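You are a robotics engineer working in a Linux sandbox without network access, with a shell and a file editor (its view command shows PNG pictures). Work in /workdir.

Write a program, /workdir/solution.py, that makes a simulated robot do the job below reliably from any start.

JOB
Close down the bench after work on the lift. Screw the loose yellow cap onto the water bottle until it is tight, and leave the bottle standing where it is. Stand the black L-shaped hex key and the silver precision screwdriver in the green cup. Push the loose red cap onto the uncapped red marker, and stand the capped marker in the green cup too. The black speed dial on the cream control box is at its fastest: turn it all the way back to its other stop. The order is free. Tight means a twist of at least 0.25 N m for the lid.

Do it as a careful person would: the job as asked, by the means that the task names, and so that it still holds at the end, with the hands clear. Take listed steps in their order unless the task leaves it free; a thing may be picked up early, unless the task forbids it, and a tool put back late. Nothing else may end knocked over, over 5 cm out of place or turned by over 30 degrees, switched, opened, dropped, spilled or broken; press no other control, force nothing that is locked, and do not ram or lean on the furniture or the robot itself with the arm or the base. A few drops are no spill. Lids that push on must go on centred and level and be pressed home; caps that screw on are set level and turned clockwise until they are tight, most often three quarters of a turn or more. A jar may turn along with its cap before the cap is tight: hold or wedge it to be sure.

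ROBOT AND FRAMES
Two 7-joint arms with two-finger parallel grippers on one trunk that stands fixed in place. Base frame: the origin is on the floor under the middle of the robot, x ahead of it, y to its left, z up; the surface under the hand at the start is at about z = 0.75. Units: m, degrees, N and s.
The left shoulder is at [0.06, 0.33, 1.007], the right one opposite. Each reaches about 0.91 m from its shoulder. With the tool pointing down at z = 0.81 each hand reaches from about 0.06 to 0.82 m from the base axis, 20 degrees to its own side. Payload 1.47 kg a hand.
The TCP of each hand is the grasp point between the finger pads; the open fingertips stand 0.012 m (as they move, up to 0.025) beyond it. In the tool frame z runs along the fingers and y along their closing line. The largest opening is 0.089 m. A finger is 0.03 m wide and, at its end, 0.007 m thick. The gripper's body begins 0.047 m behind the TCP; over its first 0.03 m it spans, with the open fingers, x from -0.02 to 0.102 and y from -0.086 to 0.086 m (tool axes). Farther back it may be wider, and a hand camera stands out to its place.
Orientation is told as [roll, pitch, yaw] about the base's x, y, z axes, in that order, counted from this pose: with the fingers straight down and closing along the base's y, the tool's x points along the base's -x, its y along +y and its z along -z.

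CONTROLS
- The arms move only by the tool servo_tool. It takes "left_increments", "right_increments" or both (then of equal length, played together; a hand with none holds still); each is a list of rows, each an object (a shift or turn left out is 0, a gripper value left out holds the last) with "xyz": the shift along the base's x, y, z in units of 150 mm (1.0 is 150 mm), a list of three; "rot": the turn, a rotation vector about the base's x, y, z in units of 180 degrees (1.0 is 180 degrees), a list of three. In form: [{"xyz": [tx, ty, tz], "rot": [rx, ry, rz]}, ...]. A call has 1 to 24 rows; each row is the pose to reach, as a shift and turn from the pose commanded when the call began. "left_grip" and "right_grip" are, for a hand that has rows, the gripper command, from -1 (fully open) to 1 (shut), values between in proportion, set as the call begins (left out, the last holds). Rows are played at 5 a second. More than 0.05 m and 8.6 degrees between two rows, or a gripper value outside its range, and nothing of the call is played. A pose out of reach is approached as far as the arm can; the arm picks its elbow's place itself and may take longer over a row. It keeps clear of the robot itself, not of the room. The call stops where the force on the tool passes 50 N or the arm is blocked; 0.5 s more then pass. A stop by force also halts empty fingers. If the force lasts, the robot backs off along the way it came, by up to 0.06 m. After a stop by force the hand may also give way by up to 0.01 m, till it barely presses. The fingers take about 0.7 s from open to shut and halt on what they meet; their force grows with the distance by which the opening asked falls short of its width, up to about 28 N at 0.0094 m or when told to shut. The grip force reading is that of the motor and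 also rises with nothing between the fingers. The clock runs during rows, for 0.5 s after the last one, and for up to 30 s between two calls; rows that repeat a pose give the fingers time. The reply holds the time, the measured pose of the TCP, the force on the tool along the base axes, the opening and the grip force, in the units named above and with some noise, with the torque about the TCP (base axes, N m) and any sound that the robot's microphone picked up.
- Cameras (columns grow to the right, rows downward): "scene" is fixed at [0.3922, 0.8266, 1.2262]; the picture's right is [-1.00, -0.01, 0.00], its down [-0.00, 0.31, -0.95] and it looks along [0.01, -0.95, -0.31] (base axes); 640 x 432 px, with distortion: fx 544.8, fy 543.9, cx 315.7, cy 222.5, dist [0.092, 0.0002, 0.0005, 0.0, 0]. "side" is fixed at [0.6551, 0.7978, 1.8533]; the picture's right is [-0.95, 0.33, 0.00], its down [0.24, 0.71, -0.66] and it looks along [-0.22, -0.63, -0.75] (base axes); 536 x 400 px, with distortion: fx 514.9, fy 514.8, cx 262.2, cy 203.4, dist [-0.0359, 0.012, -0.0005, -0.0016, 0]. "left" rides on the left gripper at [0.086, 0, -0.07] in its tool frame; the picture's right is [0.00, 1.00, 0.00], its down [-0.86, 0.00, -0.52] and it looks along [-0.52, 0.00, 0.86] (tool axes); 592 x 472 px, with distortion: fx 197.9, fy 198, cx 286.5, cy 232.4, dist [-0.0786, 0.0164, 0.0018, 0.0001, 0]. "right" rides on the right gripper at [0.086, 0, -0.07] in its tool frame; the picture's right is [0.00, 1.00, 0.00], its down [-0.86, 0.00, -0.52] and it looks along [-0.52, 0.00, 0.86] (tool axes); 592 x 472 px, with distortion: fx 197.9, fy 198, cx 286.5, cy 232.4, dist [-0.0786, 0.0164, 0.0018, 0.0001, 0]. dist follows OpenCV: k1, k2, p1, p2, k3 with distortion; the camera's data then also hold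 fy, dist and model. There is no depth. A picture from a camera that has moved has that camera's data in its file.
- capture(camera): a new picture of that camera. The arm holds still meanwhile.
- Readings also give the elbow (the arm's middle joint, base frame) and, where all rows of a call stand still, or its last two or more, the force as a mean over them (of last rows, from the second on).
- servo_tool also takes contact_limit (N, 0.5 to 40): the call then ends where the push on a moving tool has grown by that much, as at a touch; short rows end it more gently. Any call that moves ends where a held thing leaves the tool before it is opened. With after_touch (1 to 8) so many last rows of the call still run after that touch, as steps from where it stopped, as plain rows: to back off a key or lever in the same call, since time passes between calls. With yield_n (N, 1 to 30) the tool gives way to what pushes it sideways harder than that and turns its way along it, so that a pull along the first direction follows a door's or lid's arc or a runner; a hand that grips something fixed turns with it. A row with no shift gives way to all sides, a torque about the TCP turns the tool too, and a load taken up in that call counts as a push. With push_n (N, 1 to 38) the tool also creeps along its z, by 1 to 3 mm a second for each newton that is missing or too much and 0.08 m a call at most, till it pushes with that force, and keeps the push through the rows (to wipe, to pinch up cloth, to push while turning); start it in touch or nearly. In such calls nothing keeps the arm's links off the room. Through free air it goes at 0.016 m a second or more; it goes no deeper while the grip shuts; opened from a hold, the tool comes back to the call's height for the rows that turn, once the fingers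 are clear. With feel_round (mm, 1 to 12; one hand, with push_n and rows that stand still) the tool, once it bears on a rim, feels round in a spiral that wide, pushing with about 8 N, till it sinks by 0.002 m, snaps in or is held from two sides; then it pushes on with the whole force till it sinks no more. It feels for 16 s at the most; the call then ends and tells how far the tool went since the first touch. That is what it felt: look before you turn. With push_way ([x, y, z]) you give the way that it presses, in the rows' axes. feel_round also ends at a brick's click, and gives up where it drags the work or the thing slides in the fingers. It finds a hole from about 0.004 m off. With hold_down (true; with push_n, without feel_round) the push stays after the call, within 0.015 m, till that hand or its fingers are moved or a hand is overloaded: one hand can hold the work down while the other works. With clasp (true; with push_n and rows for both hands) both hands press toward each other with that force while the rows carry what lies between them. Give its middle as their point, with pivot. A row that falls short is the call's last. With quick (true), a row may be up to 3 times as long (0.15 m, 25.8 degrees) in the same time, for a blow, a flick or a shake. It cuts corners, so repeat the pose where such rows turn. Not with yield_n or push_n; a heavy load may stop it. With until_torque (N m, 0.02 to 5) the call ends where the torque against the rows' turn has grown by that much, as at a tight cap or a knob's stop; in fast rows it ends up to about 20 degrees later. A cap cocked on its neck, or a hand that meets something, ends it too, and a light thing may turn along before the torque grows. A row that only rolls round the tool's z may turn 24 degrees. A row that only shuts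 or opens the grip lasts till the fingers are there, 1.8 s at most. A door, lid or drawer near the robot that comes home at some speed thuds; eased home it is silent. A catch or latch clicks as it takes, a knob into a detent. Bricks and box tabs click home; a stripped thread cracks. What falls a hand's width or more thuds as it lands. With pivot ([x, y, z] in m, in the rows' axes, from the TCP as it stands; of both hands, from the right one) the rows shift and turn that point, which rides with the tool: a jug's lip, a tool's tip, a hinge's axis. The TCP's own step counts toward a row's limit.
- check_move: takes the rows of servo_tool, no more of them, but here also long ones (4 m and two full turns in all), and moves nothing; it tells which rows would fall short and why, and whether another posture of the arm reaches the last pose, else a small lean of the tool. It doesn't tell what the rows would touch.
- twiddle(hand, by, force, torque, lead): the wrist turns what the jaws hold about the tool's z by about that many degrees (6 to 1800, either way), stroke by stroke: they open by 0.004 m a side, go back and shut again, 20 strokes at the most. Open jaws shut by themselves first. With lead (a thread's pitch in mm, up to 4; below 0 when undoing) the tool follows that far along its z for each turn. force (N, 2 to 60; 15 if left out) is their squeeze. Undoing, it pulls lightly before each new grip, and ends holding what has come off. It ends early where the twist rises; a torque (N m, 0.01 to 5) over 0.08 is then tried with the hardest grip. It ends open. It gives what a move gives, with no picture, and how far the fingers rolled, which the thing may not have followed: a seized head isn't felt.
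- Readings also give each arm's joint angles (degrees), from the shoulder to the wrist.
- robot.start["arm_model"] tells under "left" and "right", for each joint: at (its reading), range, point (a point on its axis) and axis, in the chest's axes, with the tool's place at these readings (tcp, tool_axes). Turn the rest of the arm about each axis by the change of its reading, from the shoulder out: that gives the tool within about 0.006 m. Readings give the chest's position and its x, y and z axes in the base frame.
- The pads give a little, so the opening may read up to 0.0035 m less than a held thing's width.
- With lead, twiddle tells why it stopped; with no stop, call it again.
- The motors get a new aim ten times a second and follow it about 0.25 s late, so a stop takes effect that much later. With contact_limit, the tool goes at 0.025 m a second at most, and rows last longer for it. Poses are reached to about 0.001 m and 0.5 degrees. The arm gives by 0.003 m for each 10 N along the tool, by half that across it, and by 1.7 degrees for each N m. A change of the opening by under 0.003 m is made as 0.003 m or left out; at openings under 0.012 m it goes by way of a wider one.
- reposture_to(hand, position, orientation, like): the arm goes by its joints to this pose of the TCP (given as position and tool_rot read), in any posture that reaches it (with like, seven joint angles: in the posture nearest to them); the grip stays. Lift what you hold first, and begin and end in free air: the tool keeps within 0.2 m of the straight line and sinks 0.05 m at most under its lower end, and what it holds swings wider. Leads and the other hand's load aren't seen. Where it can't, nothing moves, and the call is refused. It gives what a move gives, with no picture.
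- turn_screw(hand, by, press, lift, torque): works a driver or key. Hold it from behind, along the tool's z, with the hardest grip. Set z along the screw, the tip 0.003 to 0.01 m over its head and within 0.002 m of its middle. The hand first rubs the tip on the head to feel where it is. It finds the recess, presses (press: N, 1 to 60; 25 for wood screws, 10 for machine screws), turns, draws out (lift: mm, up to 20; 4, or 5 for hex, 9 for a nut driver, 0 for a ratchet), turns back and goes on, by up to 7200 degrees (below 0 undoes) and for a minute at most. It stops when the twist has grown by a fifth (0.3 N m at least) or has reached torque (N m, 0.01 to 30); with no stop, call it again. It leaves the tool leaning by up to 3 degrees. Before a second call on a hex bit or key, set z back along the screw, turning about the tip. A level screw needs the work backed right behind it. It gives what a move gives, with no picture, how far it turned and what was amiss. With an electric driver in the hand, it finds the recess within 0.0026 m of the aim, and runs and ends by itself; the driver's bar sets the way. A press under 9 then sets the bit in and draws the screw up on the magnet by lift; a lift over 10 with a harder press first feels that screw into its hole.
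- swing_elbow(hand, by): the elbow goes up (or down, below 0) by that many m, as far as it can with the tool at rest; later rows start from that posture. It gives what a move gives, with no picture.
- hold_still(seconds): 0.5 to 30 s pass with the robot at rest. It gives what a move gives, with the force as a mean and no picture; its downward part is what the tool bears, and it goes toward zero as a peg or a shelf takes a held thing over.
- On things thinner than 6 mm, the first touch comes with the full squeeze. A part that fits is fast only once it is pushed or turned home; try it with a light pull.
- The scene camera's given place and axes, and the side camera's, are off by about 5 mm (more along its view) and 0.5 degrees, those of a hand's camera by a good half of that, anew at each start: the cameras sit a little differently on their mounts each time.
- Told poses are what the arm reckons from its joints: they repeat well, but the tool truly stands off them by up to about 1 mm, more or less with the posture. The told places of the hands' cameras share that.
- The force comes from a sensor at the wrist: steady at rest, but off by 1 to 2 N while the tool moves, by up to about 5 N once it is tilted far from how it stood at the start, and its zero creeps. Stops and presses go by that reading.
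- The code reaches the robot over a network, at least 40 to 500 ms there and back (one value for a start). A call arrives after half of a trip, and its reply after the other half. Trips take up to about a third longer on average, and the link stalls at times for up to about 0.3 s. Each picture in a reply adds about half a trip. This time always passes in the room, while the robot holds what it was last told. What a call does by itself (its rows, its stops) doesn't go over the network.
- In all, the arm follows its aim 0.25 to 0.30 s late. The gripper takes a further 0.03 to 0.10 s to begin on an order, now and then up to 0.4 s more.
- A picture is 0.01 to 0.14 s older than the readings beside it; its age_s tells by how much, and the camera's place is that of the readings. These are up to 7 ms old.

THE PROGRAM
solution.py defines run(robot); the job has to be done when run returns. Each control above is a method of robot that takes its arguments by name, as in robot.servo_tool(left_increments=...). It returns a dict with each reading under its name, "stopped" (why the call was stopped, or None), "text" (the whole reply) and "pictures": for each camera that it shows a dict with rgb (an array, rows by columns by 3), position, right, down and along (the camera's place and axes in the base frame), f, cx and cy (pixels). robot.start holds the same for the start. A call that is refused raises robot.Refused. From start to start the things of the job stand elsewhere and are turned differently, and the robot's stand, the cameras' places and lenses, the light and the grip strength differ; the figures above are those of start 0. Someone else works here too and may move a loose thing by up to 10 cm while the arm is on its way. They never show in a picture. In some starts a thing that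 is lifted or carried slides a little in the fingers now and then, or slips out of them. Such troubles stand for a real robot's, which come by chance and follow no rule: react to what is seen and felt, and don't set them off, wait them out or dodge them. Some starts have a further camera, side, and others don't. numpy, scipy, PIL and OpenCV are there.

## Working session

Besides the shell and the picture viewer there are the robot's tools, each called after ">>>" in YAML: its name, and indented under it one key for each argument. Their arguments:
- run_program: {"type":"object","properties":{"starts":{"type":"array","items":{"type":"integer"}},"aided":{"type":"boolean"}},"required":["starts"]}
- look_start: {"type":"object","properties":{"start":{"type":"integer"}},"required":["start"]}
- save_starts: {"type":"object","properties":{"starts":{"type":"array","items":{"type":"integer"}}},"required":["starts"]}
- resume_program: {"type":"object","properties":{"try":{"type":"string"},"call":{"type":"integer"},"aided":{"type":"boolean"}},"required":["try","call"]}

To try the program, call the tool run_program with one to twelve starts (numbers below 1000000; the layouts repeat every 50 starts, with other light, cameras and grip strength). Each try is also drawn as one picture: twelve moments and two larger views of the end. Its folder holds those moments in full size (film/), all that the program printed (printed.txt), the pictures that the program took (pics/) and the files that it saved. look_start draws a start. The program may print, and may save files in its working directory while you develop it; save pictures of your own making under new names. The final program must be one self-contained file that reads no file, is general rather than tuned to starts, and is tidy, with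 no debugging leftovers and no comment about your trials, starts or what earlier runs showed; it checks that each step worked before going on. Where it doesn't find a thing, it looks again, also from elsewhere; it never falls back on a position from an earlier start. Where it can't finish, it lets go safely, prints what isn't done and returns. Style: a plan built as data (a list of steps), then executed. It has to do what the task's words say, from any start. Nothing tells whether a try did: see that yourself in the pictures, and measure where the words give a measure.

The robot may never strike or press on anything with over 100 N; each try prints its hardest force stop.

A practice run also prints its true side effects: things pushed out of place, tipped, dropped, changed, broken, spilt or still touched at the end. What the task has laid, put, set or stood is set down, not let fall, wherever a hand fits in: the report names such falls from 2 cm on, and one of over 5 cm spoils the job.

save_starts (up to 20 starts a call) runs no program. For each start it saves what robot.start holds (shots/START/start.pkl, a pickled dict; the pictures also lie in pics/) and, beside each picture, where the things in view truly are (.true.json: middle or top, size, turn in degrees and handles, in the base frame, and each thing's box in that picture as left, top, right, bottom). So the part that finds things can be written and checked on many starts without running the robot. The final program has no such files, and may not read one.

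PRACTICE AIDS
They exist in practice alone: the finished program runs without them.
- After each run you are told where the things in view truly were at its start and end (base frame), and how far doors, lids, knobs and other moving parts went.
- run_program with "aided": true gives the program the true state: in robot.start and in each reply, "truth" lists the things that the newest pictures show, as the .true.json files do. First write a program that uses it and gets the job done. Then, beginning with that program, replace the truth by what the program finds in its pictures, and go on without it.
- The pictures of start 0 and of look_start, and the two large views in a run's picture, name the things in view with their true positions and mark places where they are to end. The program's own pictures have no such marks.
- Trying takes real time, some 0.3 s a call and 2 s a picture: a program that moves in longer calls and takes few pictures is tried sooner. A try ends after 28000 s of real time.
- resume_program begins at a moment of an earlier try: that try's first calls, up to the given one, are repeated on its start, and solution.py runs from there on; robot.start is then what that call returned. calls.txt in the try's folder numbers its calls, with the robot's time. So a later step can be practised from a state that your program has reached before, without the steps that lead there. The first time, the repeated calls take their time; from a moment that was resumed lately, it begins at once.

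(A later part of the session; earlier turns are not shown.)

```bash
cd /workdir; cat src/g_job.py
```

```text
# ---------------------------------------------------------------- the job

SNUG, TIGHT, TIGHTEN_TO = 0.2, 0.3, 0.4     # N m on the lid
LEAST_TURN = 100.0                          # a lid that binds within fewer degrees is cocked


def inside_cup(spheres):
    """By how much the spheres, in the cup's frame, keep inside its wall where they are below its rim."""
    height = spheres[..., 2] / CUP_HEIGHT
    room = CUP_FOOT - 0.001 + (CUP_RIM - CUP_FOOT) * height - np.linalg.norm(spheres[..., :2], axis=-1)
    return np.where(height < 1, room - spheres[..., 3], 1.0).min(-1)


def from_cup_wall(spheres):
    height = np.minimum(spheres[..., 2], CUP_HEIGHT)
    beside = CUP_FOOT + (CUP_RIM - CUP_FOOT) * height / CUP_HEIGHT - np.linalg.norm(spheres[..., :2], axis=-1)
    return (np.hypot(beside, spheres[..., 2] - height) - spheres[..., 3]).min(-1)


def standing_in_cup(shape, upward, feet, tops, spins):
    """Poses, in the cup's frame, of a thing that stands on its floor at feet and points to tops at its rim's height."""
    foot = shape.outline[:, 2].max() if upward < 0 else 0.0
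    T = frame(feet, upward * (tops + CUP_HEIGHT * Z - feet), X) @ turn(Z, spins) @ pose(-foot * Z)
    return shifted(T, Z * (CUP_FLOOR - apply(T, shape.outline[::3])[..., 2].min(-1, keepdims=True)))


class Job(Handler):
    """The steps of the job. Each can be begun again after a Trouble."""

    def __init__(self, robot):
        super().__init__(robot)
        self.holder, self.lid_turn, self.dial, self.snags = None, 0.0, -DIAL_SWING, []

    # ---- the bottle

    def over_neck(self, sides):
        """Upright tool poses with the fingers round the lid as it sits on the bottle."""
        height = LID_LOOSE + 0.0045 + fingertip(WIDTHS["lid"])
        return tool(self.things["bottle"][:3, 3] + height * Z, sides)

    def bottle_holds(self, hand, *leave_out):
        """Tool poses that hold the bottle from the side with the neck in view, and their merits; the best first."""
        sides, lean, height = self.random.uniform((-180, 85, 0.118), (180, 91, 0.125), (700, 3)).T
        poses = tool(self.things["bottle"][:3, 3] + height[:, None] * Z, sides, lean) @ pose(-0.007 * Z)
        space, turner = self.space(hand, leave_out, FULL_OPEN, loaded=False), self.rig.arms[OTHER[hand]]
        merits = space.merits(poses) + 0.5 * space.merits(poses @ pose(-0.075 * Z)) + 0.4 * self.random.random(700)
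        turning = self.over_neck(np.arange(-180.0, 180.0, 30.0))
        postures, comfort = turner.solve(turning)
        turning_arm = np.concatenate([turner.link_spheres(postures)[comfort.argmax()],
                                      moved_spheres(turning, gripper_spheres(0.04)[:7]).reshape(-1, 4)])
        best = best_first(merits, 60 if comfort.max() > 0 else 0)
        if len(best):
            room = least_gap(space.arm.link_spheres(space.arm.solve(poses[best])[0]), turning_arm)
            merits[best] += np.where(room > 0.02, 15 * np.minimum(room, 0.1), -np.inf) + 3 * min(comfort.max(), 0.35)
        best = best[best_first(merits[best], 8)]
        return poses[best], merits[best]

    def hold_bottle(self, hand):
        for _ in range(4):
            last = self.locate("bottle")
            self.make_way(OTHER[hand], last[:3, 3])
            holds = self.bottle_holds(hand)[0]
            befores = holds @ pose(-0.075 * Z)
            k = self.go(hand, shifted(befores, 0.1 * Z), FULL_OPEN, lambda k: np.array([befores[k], holds[k]]))
            if k is None:
                break
            for goal in (befores[k], holds[k]):
                views = [self.look(hand)]
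                self.notice_changes(views, "bottle")
                T = self.refit_bottle(views)
                if T is None or apart("bottle", last, T) > 0.015:
                    break
                if self.line(hand, shifted(goal, (T - last)[:3, 3]), step=0.005, contact_limit=4.0):
                    self.line(hand, befores[k], step=0.02)
                    break
            else:
                self.holder = hand
                self.fingers(hand, 2 * BOTTLE_RADIUS + 0.006)
                self.fingers(hand, 0.0)
                if abs(self.rig.opening(hand) - 2 * BOTTLE_RADIUS) < 0.008:
                    return
                self.free_bottle()
        raise Trouble("found no way to hold the bottle")

    def refit_bottle(self, views):
        """Finds the bottle by its neck where that is near and plain to see, else, if it stands free, by all of it."""
        neck, cleared = SHAPES["neck"], self.without_others(views, "bottle")
        T = refine(neck, self.things["bottle"], cleared, (0.003 * X, 0.003 * Y, 0.001 * Z))
        if match_of(neck, T, cleared) > neck.least_match:
            self.things["bottle"] = shifted(T, (TABLE - T[2, 3]) * Z)
        elif not self.holder:
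            return self.refit("bottle", views)
        return self.things["bottle"]

    def free_bottle(self):
        if self.holder:
            hand, self.holder = self.holder, None
            self.fingers(hand, FULL_OPEN)
            self.line(hand, self.rig.pose(hand) @ pose(-0.075 * Z), step=0.02)

    def seats(self, grip, rise):
        """Tool poses that have the lid level over the neck, turned every way."""
        return (shifted(self.things["bottle"], (BOTTLE_HEIGHT + rise) * Z) @ turn(Z, np.arange(0.0, 360.0, 5.0))
                @ np.linalg.inv(grip))

    def look_at_lid(self, hand, and_neck=False):
        views = [self.look(hand), self.look(self.holder)]
        if and_neck:
            self.refit_bottle(views)
        self.refit_load(hand, views, "bottle")
        return self.carried(hand)

    def sits_well(self, lid):
        offset = lid[:3, 3] - self.things["bottle"][:3, 3]
        return np.linalg.norm(offset[:2]) < 0.006 and offset[2] < LID_LOOSE + 0.0025 and lid[2, 2] > 0.993

    def seat_lid(self, hand):
        """Sets the held lid level on the neck and lets go of it."""
        seats = self.seats(self.held[hand][1], 0.022)
        across = abs(seats[:, :3, 0] @ self.rig.pose(self.holder)[:3, 1])
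        best = best_first(self.space(hand).merits(seats) + 2 * across, 8)
        if self.go(hand, seats[best], onward=lambda k: shifted(seats[best[k]], -0.032 * Z)[None]) is None:
            raise Trouble("found no way to bring the lid to the bottle")
        for reach in (4.0, 5.0, 7.0):
            for looks in range(3):
                lid = self.look_at_lid(hand, and_neck=looks == 0)
                level = frame(self.things["bottle"][:3, 3] + (BOTTLE_HEIGHT + 0.003) * Z, Z, lid[:3, 0])
                self.line(hand, level @ np.linalg.inv(self.held[hand][1]), step=0.004, contact_limit=3.0)
                if apart("lid", lid, level) < 0.002:
                    break
            self.shift(hand, -0.014 * Z, step=0.0012, contact_limit=3.0)
            if not self.sits_well(self.carried(hand)):
                self.press(hand, -Z, 8.0, feel_round=reach)
            if self.sits_well(self.look_at_lid(hand)):
                self.things["lid"] = self.carried(hand)
                return self.leave_lid(hand)
            self.shift(hand, 0.025 * Z, step=0.004)
        raise Trouble("the lid does not sink onto the neck")

    def leave_lid(self, hand):
        self.release(hand)
        self.shift(hand, 0.025 * Z)

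    def lid_on_neck(self):
        """The lid's pose if the hands see it on the neck, else None."""
        shape, seat = SHAPES["lid"], shifted(self.things["bottle"], LID_LOOSE * Z)
        self.things["lid"] = seat
        views = self.without_others([self.look(hand) for hand in HANDS], "lid", "bottle")
        views = [view.hiding(alike=pieces_of("neck", self.things["bottle"])[:1]) for view in views]
        sight = unit(self.rig.pose(self.holder)[:3, 2] * (1, 1, 0))
        self.things["lid"] = refine(shape, seat, views, (0.002 * X, 0.002 * Y, 0.002 * Z), [0.08 * sight])
        if match_of(shape, self.things["lid"], views) < shape.least_match:
            del self.things["lid"]
            self.fallen.add("lid")
        return self.things.get("lid")

    def grip_lid(self, hand):
        """Shuts the upright fingers on the lid, with the wrist wound back; gives the twist that is read with none."""
        arm, starts = self.rig.arms[hand], self.over_neck(np.arange(-180.0, 180.0, 5.0))
        postures, comfort = arm.solve(starts)
        best = best_first(np.where(comfort > 0.1, -arm.roll * postures[:, 6], -np.inf), 30)[::3]
        k = self.go(hand, shifted(starts[best], 0.025 * Z), WIDTHS["lid"] + 0.012, lambda k: starts[best[k]][None])
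        if k is None or self.line(hand, starts[best[k]], step=0.005, contact_limit=4.0):
            raise Trouble("found no way to grip the lid on the bottle")
        at_rest = self.rig.moment(hand)[2]
        self.fingers(hand, 0.0)
        if abs(self.rig.opening(hand) - WIDTHS["lid"]) > 0.003:
            raise Trouble("the fingers missed the lid on the bottle")
        return at_rest

    def twist_lid(self, hand, angles, **options):
        T = self.rig.pose(hand)
        stopped = self.play(hand, turned(T, T[:3, 3], Z, -np.asarray(angles)), **options)
        self.lid_turn -= np.degrees(difference(T, self.rig.pose(hand))[1][2])
        return stopped

    def turn_lid(self, hand, at_rest):
        """Turns the gripped lid clockwise as far as the wrist goes; True if it took the torque before that.

        A stop by torque lets the hand spring back, so the last degrees go in steps, each with the twist read.
        """
        def room():
            return 168 - self.rig.arms[hand].roll * np.degrees(self.rig.joints(hand)[6])

        for _ in range(3):
            if room() < 24:
                return False
            if self.twist_lid(hand, np.arange(8.0, min(161.0, room() - 4), 8.0), push_n=6.0, until_torque=SNUG):
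                break
        twists = [0.0]
        while twists[-1] < TIGHTEN_TO and len(twists) < 20 and room() > 0:
            self.twist_lid(hand, [2.0] * 3)
            twists.append(self.rig.moment(hand)[2] - at_rest)
        return twists[-1] >= TIGHT

    def lift_lid(self, hand):
        """Turns a gripped lid that does not sit well back, and takes it off unless its thread holds it."""
        if 0 < self.lid_turn < LEAST_TURN:
            self.twist_lid(hand, -np.arange(8.0, self.lid_turn + 16, 8.0))
        T = self.rig.pose(hand)
        if self.shift(hand, 0.012 * Z, step=0.001, contact_limit=3.0):
            self.line(hand, T, step=0.002)
            return self.leave_lid(hand)
        self.held[hand], self.lid_turn = ("lid", centred(np.linalg.inv(T) @ self.things.pop("lid"))), 0.0
        self.shift(hand, 0.015 * Z)

    def screw_lid(self, hand):
        """Seats the lid if need be and turns it, stroke by stroke, until it is tight."""
        for _ in range(6):
            if self.carrier("lid"):
                self.seat_lid(hand)
            if self.lid_on_neck() is None:
                raise Trouble("the lid is not on the neck")
            well = self.lid_turn > LEAST_TURN or self.sits_well(self.things["lid"])
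            at_rest = self.grip_lid(hand)
            tight = well and self.turn_lid(hand, at_rest)
            if not well or (tight and self.lid_turn < LEAST_TURN) or (not tight and self.lid_turn > 800):
                self.lift_lid(hand)
                continue
            self.leave_lid(hand)
            if tight:
                return
        raise Trouble("the lid does not get tight")

    def close_bottle(self):
        self.locate("bottle")
        holders = [OTHER[self.carrier("lid")]] if self.carrier("lid") else HANDS
        merits = {hand: self.bottle_holds(hand, "lid", OTHER[hand])[1].max(initial=-np.inf) for hand in holders}
        holder = max(holders, key=lambda hand: merits[hand] + 0.7 * SIDE[hand])
        hand = OTHER[holder]
        if "lid" in self.missing():
            self.survey()
        if "lid" in self.things and self.things["lid"][2, 3] < TABLE + 0.1:
            space = self.space(hand, ["lid", holder], WIDTHS["lid"])
            self.take("lid", [hand], lambda _, grip: 0.3 * space.merits(self.seats(grip, 0.0)).max())
        self.hold_bottle(holder)
        self.screw_lid(hand)
        self.join("bottle", "lid", "closed bottle")
        self.free_bottle()

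    # ---- the dial

    def dial_strokes(self, hand, count=500):
        """Paths along which the fingers, astride the dial's bar, turn it past its slow stop; the best first."""
        box, random = self.things["box"], self.random
        lean, back = random.uniform(-15, 52, count), random.choice((0.0, 180.0), count, p=(0.8, 0.2))
        first, last = random.uniform(-22, 22, (2, count)) * random.choice((0.0, 0.5, 1.0), count)
        part, rolls = np.linspace(0, 1, 22)[:, None], np.maximum(abs(first), abs(last))
        sides = bearing(box[:3, 0]) + self.dial + part * (DIAL_SWING + 13 - self.dial) + back
        paths = np.swapaxes(straddle(at(box, (0, 0, DIAL_TOP - 0.005)), sides, lean, first + part * (last - first),
                                     0.018, TABLE + DIAL_TOP - 0.0125), 0, 1)
        space = self.space(hand, [OTHER[hand]], 0.02)
        merits = -0.08 * rolls - 0.01 * abs(lean - 15) - back / 180
        for k, rise in ((0, 0.0), (7, 0.0), (14, 0.0), (-1, 0.0), (0, 0.04), (-1, 0.04)):
            usable = np.isfinite(merits)
            merits[usable] += space.merits(shifted(paths[usable, k], rise * Z), 0.003) / 6
        best = best_first(merits, 6)
        return paths[best], merits[best], rolls[best]

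    def read_dial(self, hand):
        """Looks at the box from where the hand is; False if it is not where it was or the dial can't be read."""
        last, view = self.things["box"], self.look(hand)
        box = self.refit("box", [view])
        angle = None if box is None else dial_angle(box, view)
        self.dial = self.dial if angle is None else angle
        return angle is not None and np.linalg.norm((box - last)[:3, 3]) < 0.012

    def turn_dial(self):
        for _ in range(4):
            last = self.locate("box")
            hand, (paths, _, rolls) = max(((hand, self.dial_strokes(hand)) for hand in HANDS),
                                          key=lambda choice: max(choice[1][1], default=-np.inf))
            self.make_way(OTHER[hand], last[:3, 3])
            k = self.go(hand, shifted(paths[:, 0], 0.04 * Z), 0.03,
                        lambda k: np.array([*paths[k], shifted(paths[k, -1], 0.04 * Z)]))
            if k is None:
                break
            planned = self.dial
            if not self.read_dial(hand) or abs(self.dial - planned) > 10:
                continue
            path, roll = self.things["box"] @ np.linalg.inv(last) @ paths[k], np.radians(rolls[k])
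            self.line(hand, shifted(path[0], 0.02 * Z), 0.02)
            if not self.line(hand, path[0], step=0.003, contact_limit=3.0):
                self.fingers(hand, DIAL_WIDTH * np.cos(roll) + 0.011 * np.sin(roll) + 0.0015)
                self.play(hand, path[1:], until_torque=0.3)
< truncated lines 288-335 >
...fsets = [(seen_aside(view, cap, (0.002, 0.008), PEN_RADIUS, aside),
                    seen_aside(view, marker, (0.096, 0.106), NECK_RADIUS, aside)) for view, aside in zip(views, asides)]
        offsets = [0.0 if None in pair else pair[0] - pair[1] for pair in offsets]
        return marker, shifted(cap, np.linalg.pinv(asides, 0.2) @ offsets)

    def aim_cap(self, marker_hand, cap_hand):
        """Holds the cap in line with the marker, its mouth a little before the tip."""
        for looks in range(6):
            marker, cap = self.look_at_cap(marker_hand, cap_hand, afresh=looks == 0)
            aimed = frame(at(marker, (0, 0, MARKER_LENGTH + 0.007)), marker[:3, 2], cap[:3, 0])
            self.line(cap_hand, aimed @ np.linalg.inv(cap) @ self.rig.pose(cap_hand), step=0.01)
            if looks and np.linalg.norm(np.cross((aimed - cap)[:3, 3], marker[:3, 2])) < 0.0007:
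                break

    def cap_gap(self, marker_hand, cap_hand):
        """How far the cap has yet to go."""
        return (np.linalg.inv(self.carried(marker_hand)) @ self.carried(cap_hand))[2, 3] - BARREL_END

    def push_cap(self, marker_hand, cap_hand, feel):
        """Slides the cap over the neck, feeling for it if so told, and presses it; True if it has gone home."""
        way = -self.carried(marker_hand)[:3, 2]
        self.rig.heard = ""
        self.shift(cap_hand, (self.cap_gap(marker_hand, cap_hand) + 0.003) * way, step=0.002, contact_limit=4.0)
        if feel and self.cap_gap(marker_hand, cap_hand) > 0.013:
            self.press(cap_hand, way, 8.0, feel_round=3.0)
        if self.cap_gap(marker_hand, cap_hand) > 0.013:
            return False
        for force in (22.0, 32.0):
            if "snap" not in self.rig.heard:
                self.press(cap_hand, way, force, rows=10)
        self.look_at_cap(marker_hand, cap_hand, afresh=True)
        return self.cap_gap(marker_hand, cap_hand) < (0.007 if "snap" in self.rig.heard else 0.0)

    def cap_marker(self):
        places = {name: self.poses()[name] if self.carrier(name) else self.locate(name) for name in ("marker", "cap")}
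        cap_hand = self.carrier("cap") or OTHER.get(self.carrier("marker")) or (
            "left" if places["cap"][1, 3] > places["marker"][1, 3] else "right")
        marker_hand = OTHER[cap_hand]
        for name, hand in (("marker", marker_hand), ("cap", cap_hand)):
            if not self.carrier(name):
                self.take(name, [hand])
        markers, caps, axes = self.meetings(marker_hand, cap_hand)
        if len(markers):
            self.make_way(cap_hand, markers[0, :3, 3])
        k = self.go(marker_hand, markers)
        if k is None or self.go(cap_hand, shifted(caps[[k]], 0.06 * axes[k]), onward=lambda _: caps[[k]]) is None:
            raise Trouble("found no way to bring cap and marker together")
        for tries in range(4):
            self.aim_cap(marker_hand, cap_hand)
            if self.push_cap(marker_hand, cap_hand, feel=tries > 0):
                return self.keep_capped_marker(marker_hand, cap_hand)
            back = 0.042 - self.cap_gap(marker_hand, cap_hand)
            self.shift(cap_hand, back * self.carried(marker_hand)[:3, 2], step=0.01)
        raise Trouble("the cap does not go home")

    def keep_capped_marker(self, marker_hand, cap_hand):
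        """Lets go with the hand that has the worse way to the cup."""
        grips = {marker_hand: self.held[marker_hand][1], cap_hand: self.held[cap_hand][1] @ pose(-BARREL_END * Z)}
        merits = {hand: self.cup_merit("capped marker", hand, grips[hand]) for hand in HANDS if "cup" in self.things}
        keeper = max(HANDS, key=lambda hand: max(merits.get(hand, 0.0), -10.0) + (hand == cap_hand))
        self.join("marker", "cap", "capped marker")
        self.held = {keeper: ("capped marker", grips[keeper])}
        self.release(OTHER[keeper], 0.02)
        self.line(OTHER[keeper], self.rig.pose(OTHER[keeper]) @ pose(-0.06 * Z), step=0.02)

    # ---- the cup

    def cup_spots(self, name, grip, short):
        """Poses, in the cup's frame, in which the thing leans toward the wall and the hand keeps clear of it."""
        shape, hand, count = SHAPES[name], gripper_spheres(WIDTHS[name] + 0.01), 4000
        upward = 1.0 if np.linalg.inv(grip)[2, 3] > shape.middle[2] else -1.0
        fall, foot, spin, *sides = self.random.uniform((0.004, 0, 0, 0, 0), (0.025, 1, 360, 360, 360), (count, 5)).T
        feet = heading(sides[0]) * 0.02 * np.sqrt(foot)[:, None]
        tops = heading(sides[1]) * (CUP_RIM - WIDTHS[name] / 2 - fall)[:, None]
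        spots = shifted(standing_in_cup(shape, upward, feet, tops, spin), short * Z)
        tilt = np.degrees(np.arccos(abs(spots[:, 2, 2])))
        room = inside_cup(moved_spheres(spots, shape.spheres[::2]))
        fits = np.flatnonzero((tilt > 4) & (tilt < 22) & (room > 0.003))
        tools = spots[fits] @ np.linalg.inv(grip)
        gaps, liking = from_cup_wall(moved_spheres(tools, hand)), -0.03 * tilt[fits] - 50 * fall[fits]
        merits = liking + 150 * np.minimum(gaps, 0.012) + 60 * np.minimum(room[fits], 0.007) - tools[:, 2, 2]
        best = best_first(np.where(gaps > 0.004, merits + self.random.random(len(gaps)), -np.inf), 40)
        spots = turn(Z, self.random.uniform(0, 15, (len(best), 1)) + np.arange(0, 360, 15)) @ spots[fits[best], None]
        spots, merits = spots.reshape(-1, 4, 4), np.repeat(liking[best], 24) - 150 * short
        spheres = moved_spheres(spots, shape.spheres[::2])
        for inside in self.snags + [moved_spheres(T, SHAPES[other].spheres[::2]) for other, T in self.in_cup.items()]:
            inside = inside[inside[:, 2] > 0.012]
            gaps = np.min([least_gap(spheres + (0, 0, rise, 0), inside) for rise in np.arange(0, 0.16, 0.02)], 0)
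            merits += 150 * np.minimum(gaps, 0.008) - 2 * (gaps < 0.001)
        return spots, merits

    def cup_goals(self, name, hand, grip):
        """Tool poses that stand the thing in the cup, or as nearly as the hand fits in, and the merit of each."""
        cup, space = self.locate("cup"), self.space(hand, [name, "marker", "cap", OTHER[hand]], WIDTHS[name] + 0.01, False)
        for short in (0.0, 0.01, 0.035)[:2 + any(WIDTHS[other] > WIDTHS[name] for other in self.in_cup)]:
            spots, merits = self.cup_spots(name, grip, short)
            goals = cup @ spots @ np.linalg.inv(grip)
            merits += space.merits(goals)
            usable = np.isfinite(merits)
            merits[usable] += 0.3 * space.merits(shifted(goals[usable], self.cup_lift() * Z))
            if np.isfinite(merits).any():
                break
        return goals, merits

    def cup_merit(self, name, hand, grip):
        return self.cup_goals(name, hand, grip)[1].max(initial=-np.inf)

    def cup_lift(self):
        """From how far above its place a thing is lowered."""
        tops = [apply(T, SHAPES[name].outline)[:, 2].max() for name, T in self.in_cup.items()]
        return 0.018 + max([CUP_HEIGHT] + tops)

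    def aim_over_cup(self, hand, second_look):
        """Brings the load over the cup and looks at both; gives the tool pose that stands it, or None."""
        name, lift = self.held[hand][0], self.cup_lift() * Z
        for _ in range(4):
            goals, merits = self.cup_goals(name, hand, self.held[hand][1])
            goals = goals[best_first(merits, 18)[::3]]
            hovers = shifted(goals, lift)
            self.make_way(OTHER[hand], self.things["cup"][:3, 3])
            k = self.go(hand, hovers, onward=lambda k: between(hovers[k], goals[k]))
            if k is None:
                return None
            spot = np.linalg.inv(self.things["cup"]) @ goals[k] @ self.held[hand][1]
            views = [self.look(hand)]
            self.notice_changes(views, "cup")
            if (second_look or self.refit_load(hand, views, "cup") < 0.5) and OTHER[hand] not in self.held:
                view = self.watch(OTHER[hand], at(self.carried(hand), SHAPES[name].middle), (25, 60), (0.14, 0.28),
                                  lambda sights: 2.5 * abs(sights @ goals[k, :3, 1]))
                views += [view] if view else []
                self.refit_load(hand, views, "cup")
            if self.refit("cup", views) is not None:
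                goal = self.things["cup"] @ spot @ np.linalg.inv(self.held[hand][1])
                room = self.space(hand, opening=WIDTHS[name] + 0.01, loaded=False).hand_gaps(goal)
                if room > 0.002 and np.linalg.norm((goal - goals[k])[:3, 3]) < 0.02:
                    self.line(hand, shifted(goal, lift), step=0.02)
                    return goal
        raise Trouble("could not take aim at the cup")

    def stand_in_cup(self, name):
        if name in self.missing():
            self.survey()
            if name in self.missing() and name in self.look_into_cup("left", name):
                return
        for tries in range(4):
            hand = self.carrier(name) or self.take(name, HANDS, lambda hand, grip: self.cup_merit(name, hand, grip))
            goal = self.aim_over_cup(hand, second_look=tries > 0)
            if goal is None:
                self.set_down(hand)
                continue
            hover, cup = self.rig.pose(hand), self.things["cup"]
            if not self.line(hand, shifted(goal, 0.015 * Z), step=0.005, contact_limit=3.0):
                self.line(hand, shifted(goal, -0.004 * Z), step=0.0015, contact_limit=2.0)
            spot = np.linalg.inv(cup) @ self.carried(hand)
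            foot = min(moved_spheres(spot, SHAPES[name].spheres), key=lambda sphere: sphere[2])
            arrived = foot[2] - foot[3] < CUP_FLOOR + 0.016 or self.rig.pose(hand)[2, 3] < goal[2, 3] + 0.002
            if arrived and match_of(SHAPES["cup"], cup, self.without_others([self.look(hand)], "cup")) > 0.4:
                self.in_cup[name], self.snags = spot, []
                self.release(hand, 0.01)
                self.line(hand, hover, step=0.02)
                return self.check_in_cup(name, hand)
            self.snags += [] if arrived else [foot[None]]
            self.line(hand, hover, step=0.02)
        raise Trouble(f"the {name} does not go down into the cup")

    def find_in_cup(self, name, view, evidence, upward):
        """The standing pose, in the cup's frame, that explains the most of the evidence, and how surely."""
        shape, cup = SHAPES[name], self.things["cup"]
        limits = np.array([CUP_FOOT, CUP_FOOT, CUP_RIM, CUP_RIM, 180.0])
        tried = self.random.uniform(-limits, limits, (20000, 5))
        for spread in (0.2, 0.12, 0.07, 0.04, 0.02):
            feet, tops = (np.pad(tried[:, k:k + 2], ((0, 0), (0, 1))) for k in (0, 2))
            poses = standing_in_cup(shape, upward, feet, tops, tried[:, 4])
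            room = inside_cup(moved_spheres(poses, shape.spheres[::2]))
            stable = (abs(poses[:, 2, 2]) < 0.99) | (name == "capped marker")
            fits = np.flatnonzero(stable & (room > -0.003))[:3000]
            gains, sizes = explained(shape, cup @ poses[fits], view, evidence)
            best = np.argsort(-gains)[:12]
            kept = tried[fits[best]]
            tried = np.concatenate([kept, self.random.normal(np.repeat(kept, 40, 0), spread * limits)])
        return gains[best[0]] / (sizes[best[0]] + 100), poses[fits[best[0]]]

    def look_into_cup(self, hand, *sought):
        """Finds how the things in the cup stand now, the thick ones first; gives the names of those that it sees."""
        mouth = at(self.locate("cup"), (0, 0, CUP_HEIGHT))
        self.make_way(OTHER[hand], mouth)
        view = self.watch(hand, mouth, (10, 35), (0.09, 0.16), lambda sights: -12 * sights[:, 2]) or self.look(hand)
        names, seen = sorted({*self.in_cup, *sought}, key=WIDTHS.get, reverse=True), []
        if self.refit("cup", [view]) is None:
            return seen
        evidence = cup_evidence(self.without_others([view], "cup", *names)[0], self.things["cup"])
        for name in names:
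            upwards = [np.sign(self.in_cup[name][2, 2])] if name in self.in_cup else [1.0, -1.0]
            sureness, T = max((self.find_in_cup(name, view, evidence, upward) for upward in upwards),
                              key=lambda fit: fit[0])
            if sureness > 0.4:
                self.in_cup[name] = T
                seen.append(name)
                evidence *= 1 - cv2.dilate(view.cover(pieces_of(name, self.things["cup"] @ T)), np.ones((7, 7)))
        return seen

    def check_in_cup(self, name, hand):
        """Makes sure of a thing that was let go in the cup: it is seen in there, or else nowhere round the cup."""
        if name not in self.look_into_cup(hand):
            spot = self.in_cup.pop(name)
            self.survey()
            if name in self.things or "cup" not in self.things:
                raise Trouble(f"the {name} is not in the cup")
            self.in_cup[name] = spot

    # ---- between the steps

    def recover(self):
        """Opens the fingers that carry nothing and lets go of the bottle."""
        for hand in HANDS:
            if hand not in self.held and hand != self.holder and self.rig.opening(hand) < 0.04:
                self.release(hand)
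        if self.holder and not self.carrier("lid"):
            self.lid_on_neck()
        self.free_bottle()

    def let_go(self):
        for hand in list(self.held):
            self.set_down(hand)

    def withdraw(self):
        for hand in HANDS:
            self.park(hand)


@dataclass
class Step:
    title: str
    action: str
    arguments: tuple = ()
    after: str = ""


PLAN = [
    Step("screw the lid onto the bottle", "close_bottle"),
    Step("turn the speed dial to slow", "turn_dial"),
    Step("stand the hex key in the cup", "stand_in_cup", ("key",)),
    Step("stand the screwdriver in the cup", "stand_in_cup", ("screwdriver",)),
    Step("push the cap onto the marker", "cap_marker"),
    Step("stand the marker in the cup", "stand_in_cup", ("capped marker",), after="push the cap onto the marker"),
]


def attempt(title, action, *arguments):
    try:
        action(*arguments)
        return True
    except Trouble as trouble:
        print(f"{title}: {trouble}")
    except (ArithmeticError, LookupError, TypeError, ValueError, cv2.error) as error:
        print(f"{title}: could not be worked out ({error!r})")
    return False


def run(robot):
    job, done = Job(robot), set()
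    attempt("look over the bench", job.survey)
    for step in PLAN * 2:
        if step.title in done or (step.after and step.after not in done):
            continue
        for _ in range(4):
            if attempt(step.title, getattr(job, step.action), *step.arguments):
                done.add(step.title)
                break
            attempt("get free", job.recover)
        else:
            attempt("let go", job.let_go)
    attempt("withdraw", job.withdraw)
    for step in PLAN:
        print(("done: " if step.title in done else "NOT done: ") + step.title)
```

```bash
cd /workdir; dev/L 022_start7 . 80; ls runs/022_start7 runs/022_start7/film
```

```text
  0  0 survey
 20  50 close_bottle
 20  50  take lid
 20  50  take lid
 25  68  close_in left lid
 26  68  refit lid at [600,-101,756] err [0.1,-1,0.5] tilt 0/0
 29  72  refit lid at [600,-101,756] err [-0.3,-1.3,0.5] tilt 0/0
 32  77  . l 1 rows {left_grip: 1.0} -> [599.5,-100.5,780.1] op 31.7 F [0.4,-0.3,0.3] M [0.05,0.07,-0.02] 
 33  78  set_down left
 38  91  . l 16 rows {cl: 3.0} -> [420.8,-263.6,780] op 31.7 F [0.6,0.1,0.7] M [-0.02,0.1,0] ST16 the force  []
 41  93  refit lid at [421,-264,756] err [1,0.2,0.5] tilt 0/0
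 41  93  take lid
 43  98  close_in left lid
 44  98  refit lid at [421,-264,756] err [0.9,0,0.5] tilt 0/0
 47  102  refit lid at [421,-264,756] err [0.9,0,0.5] tilt 0/0
 50  107  . l 1 rows {left_grip: 1.0} -> [420.9,-263.7,780.5] op 31.7 F [0.4,0.3,0.1] M [-0.04,0.05,0] 
 51  109  set_down left
 55  117  . l 16 rows {cl: 3.0} -> [425,-270.2,780.3] op 31.7 F [0.1,0,0.5] M [-0.01,0,0] ST16 the force  []
 58  120  refit lid at [425,-271,756] err [0.3,0.4,0.5] tilt 0/0
 58  120  TROUBLE found no way to pick up the lid
 58  120 recover
 58  120 close_bottle
 58  120  take lid
 58  120  take lid
 61  132  close_in left lid
 62  132  refit lid at [425,-270,756] err [-0.2,0.5,0.5] tilt 0/0
 65  136  refit lid at [424,-271,756] err [-0.6,0.1,0.5] tilt 0/0
 68  141  . l 1 rows {left_grip: 1.0} -> [424.6,-270.6,780.2] op 31.2 F [0.4,-0.1,-0.1] M [0.02,0.06,0] 
 69  143  set_down left
 74  156  . l 16 rows {cl: 3.0} -> [439.7,-244.3,780.2] op 31.2 F [0.5,0.1,0.5] M [-0.01,0.08,0] ST16 the force  []
 77  158  refit lid at [440,-244,756] err [-0.1,-0,0.5] tilt 0/0
 77  158  take lid
 80  166  close_in left lid
 81  166  refit lid at [439,-244,756] err [-0.6,-0.2,0.5] tilt 0/0
 84  171  refit lid at [439,-244,756] err [-0.5,-0.5,0.5] tilt 0/0
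 87  176  . l 1 rows {left_grip: 1.0} -> [439.5,-244.5,780] op 31.2 F [0.3,0.2,0.2] M [-0.02,0.05,0.01] 
 88  178  set_down left
 92  187  . l 16 rows {cl: 3.0} -> [421.1,-239.7,780.1] op 31.2 F [0.4,0.3,0.7] M [-0.04,0.06,0] ST16 the force  []
 95  189  refit lid at [421,-240,757] err [-0.3,-0.7,0.5] tilt 0/0
 95  189  TROUBLE found no way to pick up the lid
 95  189 recover
 95  189 close_bottle
 95  189  take lid
 95  189  take lid
 97  196  close_in left lid
 98  196  refit lid at [421,-240,757] err [-0.4,-1.1,0.5] tilt 0/0
101  200  refit lid at [421,-241,757] err [-0.1,-1.5,0.5] tilt 0/0
104  205  . l 1 rows {left_grip: 1.0} -> [420.9,-241.1,780.6] op 31.2 F [0.3,0.2,0.2] M [-0.03,0.05,-0.01] 
105  206  set_down left
109  213  . l 16 rows {cl: 3.0} -> [450.7,-249.2,780.6] op 31.2 F [0.3,-0.1,1] M [-0.01,0.04,0] ST16 the force  []
112  216  refit lid at [451,-248,756] err [-0.3,-0.4,0.5] tilt 0/0
112  216  take lid
114  222  close_in left lid
115  222  refit lid at [451,-248,756] err [0.2,0.2,0.5] tilt 0/0
118  226  refit lid at [451,-248,756] err [0.3,0.4,0.5] tilt 0/0
121  232  . l 1 rows {left_grip: 1.0} -> [451.4,-247.4,779.7] op 31.2 F [0.2,0.3,0] M [-0.03,0.03,-0.01] 
122  233  set_down left
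127  245  . l 16 rows {cl: 3.0} -> [420.5,-253.2,779.7] op 31.2 F [0.3,0.1,0.5] M [-0.04,0.05,0.01] ST16 the force  []
130  248  refit lid at [421,-253,756] err [0,0.5,0.5] tilt 0/0
130  248  TROUBLE found no way to pick up the lid
130  248 recover
130  248 close_bottle
130  248  take lid
130  248  take lid
132  253  close_in left lid
133  253  refit lid at [421,-253,756] err [-0,0.2,0.5] tilt 0/0
136  257  refit lid at [421,-253,756] err [-0.3,0.4,0.5] tilt 0/0
139  262  . l 1 rows {left_grip: 1.0} -> [420.8,-253.1,780] op 31.2 F [0.3,-0.2,0.4] M [0.04,0.02,-0.01] 
140  263  set_down left
145  274  . l 16 rows {cl: 3.0} -> [440.6,-260.7,780] op 31.2 F [0.3,0.2,0.7] M [0.01,0.07,0] ST16 the force  []
148  277  refit lid at [440,-261,756] err [0.2,0.3,0.5] tilt 0/0
148  277  take lid
150  282  close_in left lid
151  282  refit lid at [440,-261,756] err [-0.1,-0.3,0.5] tilt 0/0
154  287  refit lid at [440,-262,756] err [0.1,-0.7,0.5] tilt 0/0
157  292  . l 1 rows {left_grip: 1.0} -> [440.6,-261.5,780.1] op 31.2 F [0.3,0,1] M [0.01,0.02,0] 
158  293  set_down left
162  302  . l 16 rows {cl: 3.0} -> [455.7,-252.2,780.3] op 31.2 F [0.4,0.2,0.8] M [-0.01,0.06,0] ST16 the force  []
165  304  refit lid at [455,-252,756] err [-0.1,-0.2,0.5] tilt 0/0
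165  304  TROUBLE found no way to pick up the lid
runs/022_start7:
calls.txt
clutter.pkl
film
film.png
log.txt
o000.jpg
o004.jpg
o008.jpg
o011.jpg
o014.jpg
o017.jpg
o020.jpg
o026.jpg
o029.jpg
o037.jpg
o041.jpg
o044.jpg
o047.jpg
o054.jpg
o058.jpg
o062.jpg
o065.jpg
o073.jpg
o077.jpg
o081.jpg
o084.jpg
o091.jpg
o095.jpg
o098.jpg
o101.jpg
o108.jpg
o112.jpg
o115.jpg
o118.jpg
o126.jpg
o130.jpg
o133.jpg
o136.jpg
o144.jpg
o148.jpg
o151.jpg
o154.jpg
o161.jpg
o165.jpg
o168.jpg
o176.jpg
o179.jpg
o182.jpg
o192.jpg
o196.jpg
o201.jpg
o204.jpg
o207.jpg
o214.jpg
o218.jpg
o226.jpg
o232.jpg
o235.jpg
o244.jpg
o247.jpg
o257.jpg
o258.jpg
o260.jpg
o261.jpg
o265.jpg
o266.jpg
o276.jpg
o281.jpg
o286.jpg
o290.jpg
o293.jpg
o301.jpg
o305.jpg
o309.jpg
o312.jpg
o320.jpg
o324.jpg
o328.jpg
o331.jpg
o338.jpg
o342.jpg
o345.jpg
o348.jpg
o355.jpg
o359.jpg
o362.jpg
o365.jpg
o373.jpg
o377.jpg
o380.jpg
o383.jpg
o390.jpg
o394.jpg
o397.jpg
o400.jpg
o407.jpg
o411.jpg
o414.jpg
o417.jpg
o425.jpg
o429.jpg
o900.jpg
pics
printed.txt
s000.pkl
s004.pkl
s008.pkl
s011.pkl
s014.pkl
s017.pkl
s020.pkl
s026.pkl
s029.pkl
s037.pkl
s041.pkl
s044.pkl
s047.pkl
s054.pkl
s058.pkl
s062.pkl
s065.pkl
s073.pkl
s077.pkl
s081.pkl
s084.pkl
s091.pkl
s095.pkl
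s098.pkl
s101.pkl
s108.pkl
s112.pkl
s115.pkl
s118.pkl
s126.pkl
s130.pkl
s133.pkl
s136.pkl
s144.pkl
s148.pkl
s151.pkl
s154.pkl
s161.pkl
s165.pkl
s168.pkl
s176.pkl
s179.pkl
s182.pkl
s192.pkl
s196.pkl
s201.pkl
s204.pkl
s207.pkl
s214.pkl
s218.pkl
s226.pkl
s232.pkl
s235.pkl
s244.pkl
s247.pkl
s257.pkl
s258.pkl
s260.pkl
s261.pkl
s265.pkl
s266.pkl
s276.pkl
s281.pkl
s286.pkl
s290.pkl
s293.pkl
s301.pkl
s305.pkl
s309.pkl
s312.pkl
s320.pkl
s324.pkl
s328.pkl
s331.pkl
s338.pkl
s342.pkl
s345.pkl
s348.pkl
s355.pkl
s359.pkl
s362.pkl
s365.pkl
s373.pkl
s377.pkl
s380.pkl
s383.pkl
s390.pkl
s394.pkl
s397.pkl
s400.pkl
s407.pkl
s411.pkl
s414.pkl
s417.pkl
s425.pkl
s429.pkl
s900.pkl
solution.py

runs/022_start7/film:
00_0s.png
01_40s.png
02_85s.png
03_109s.png
04_144s.png
05_204s.png
06_253s.png
07_356s.png
08_444s.png
09_548s.png
10_761s.png
11_808s.png
```

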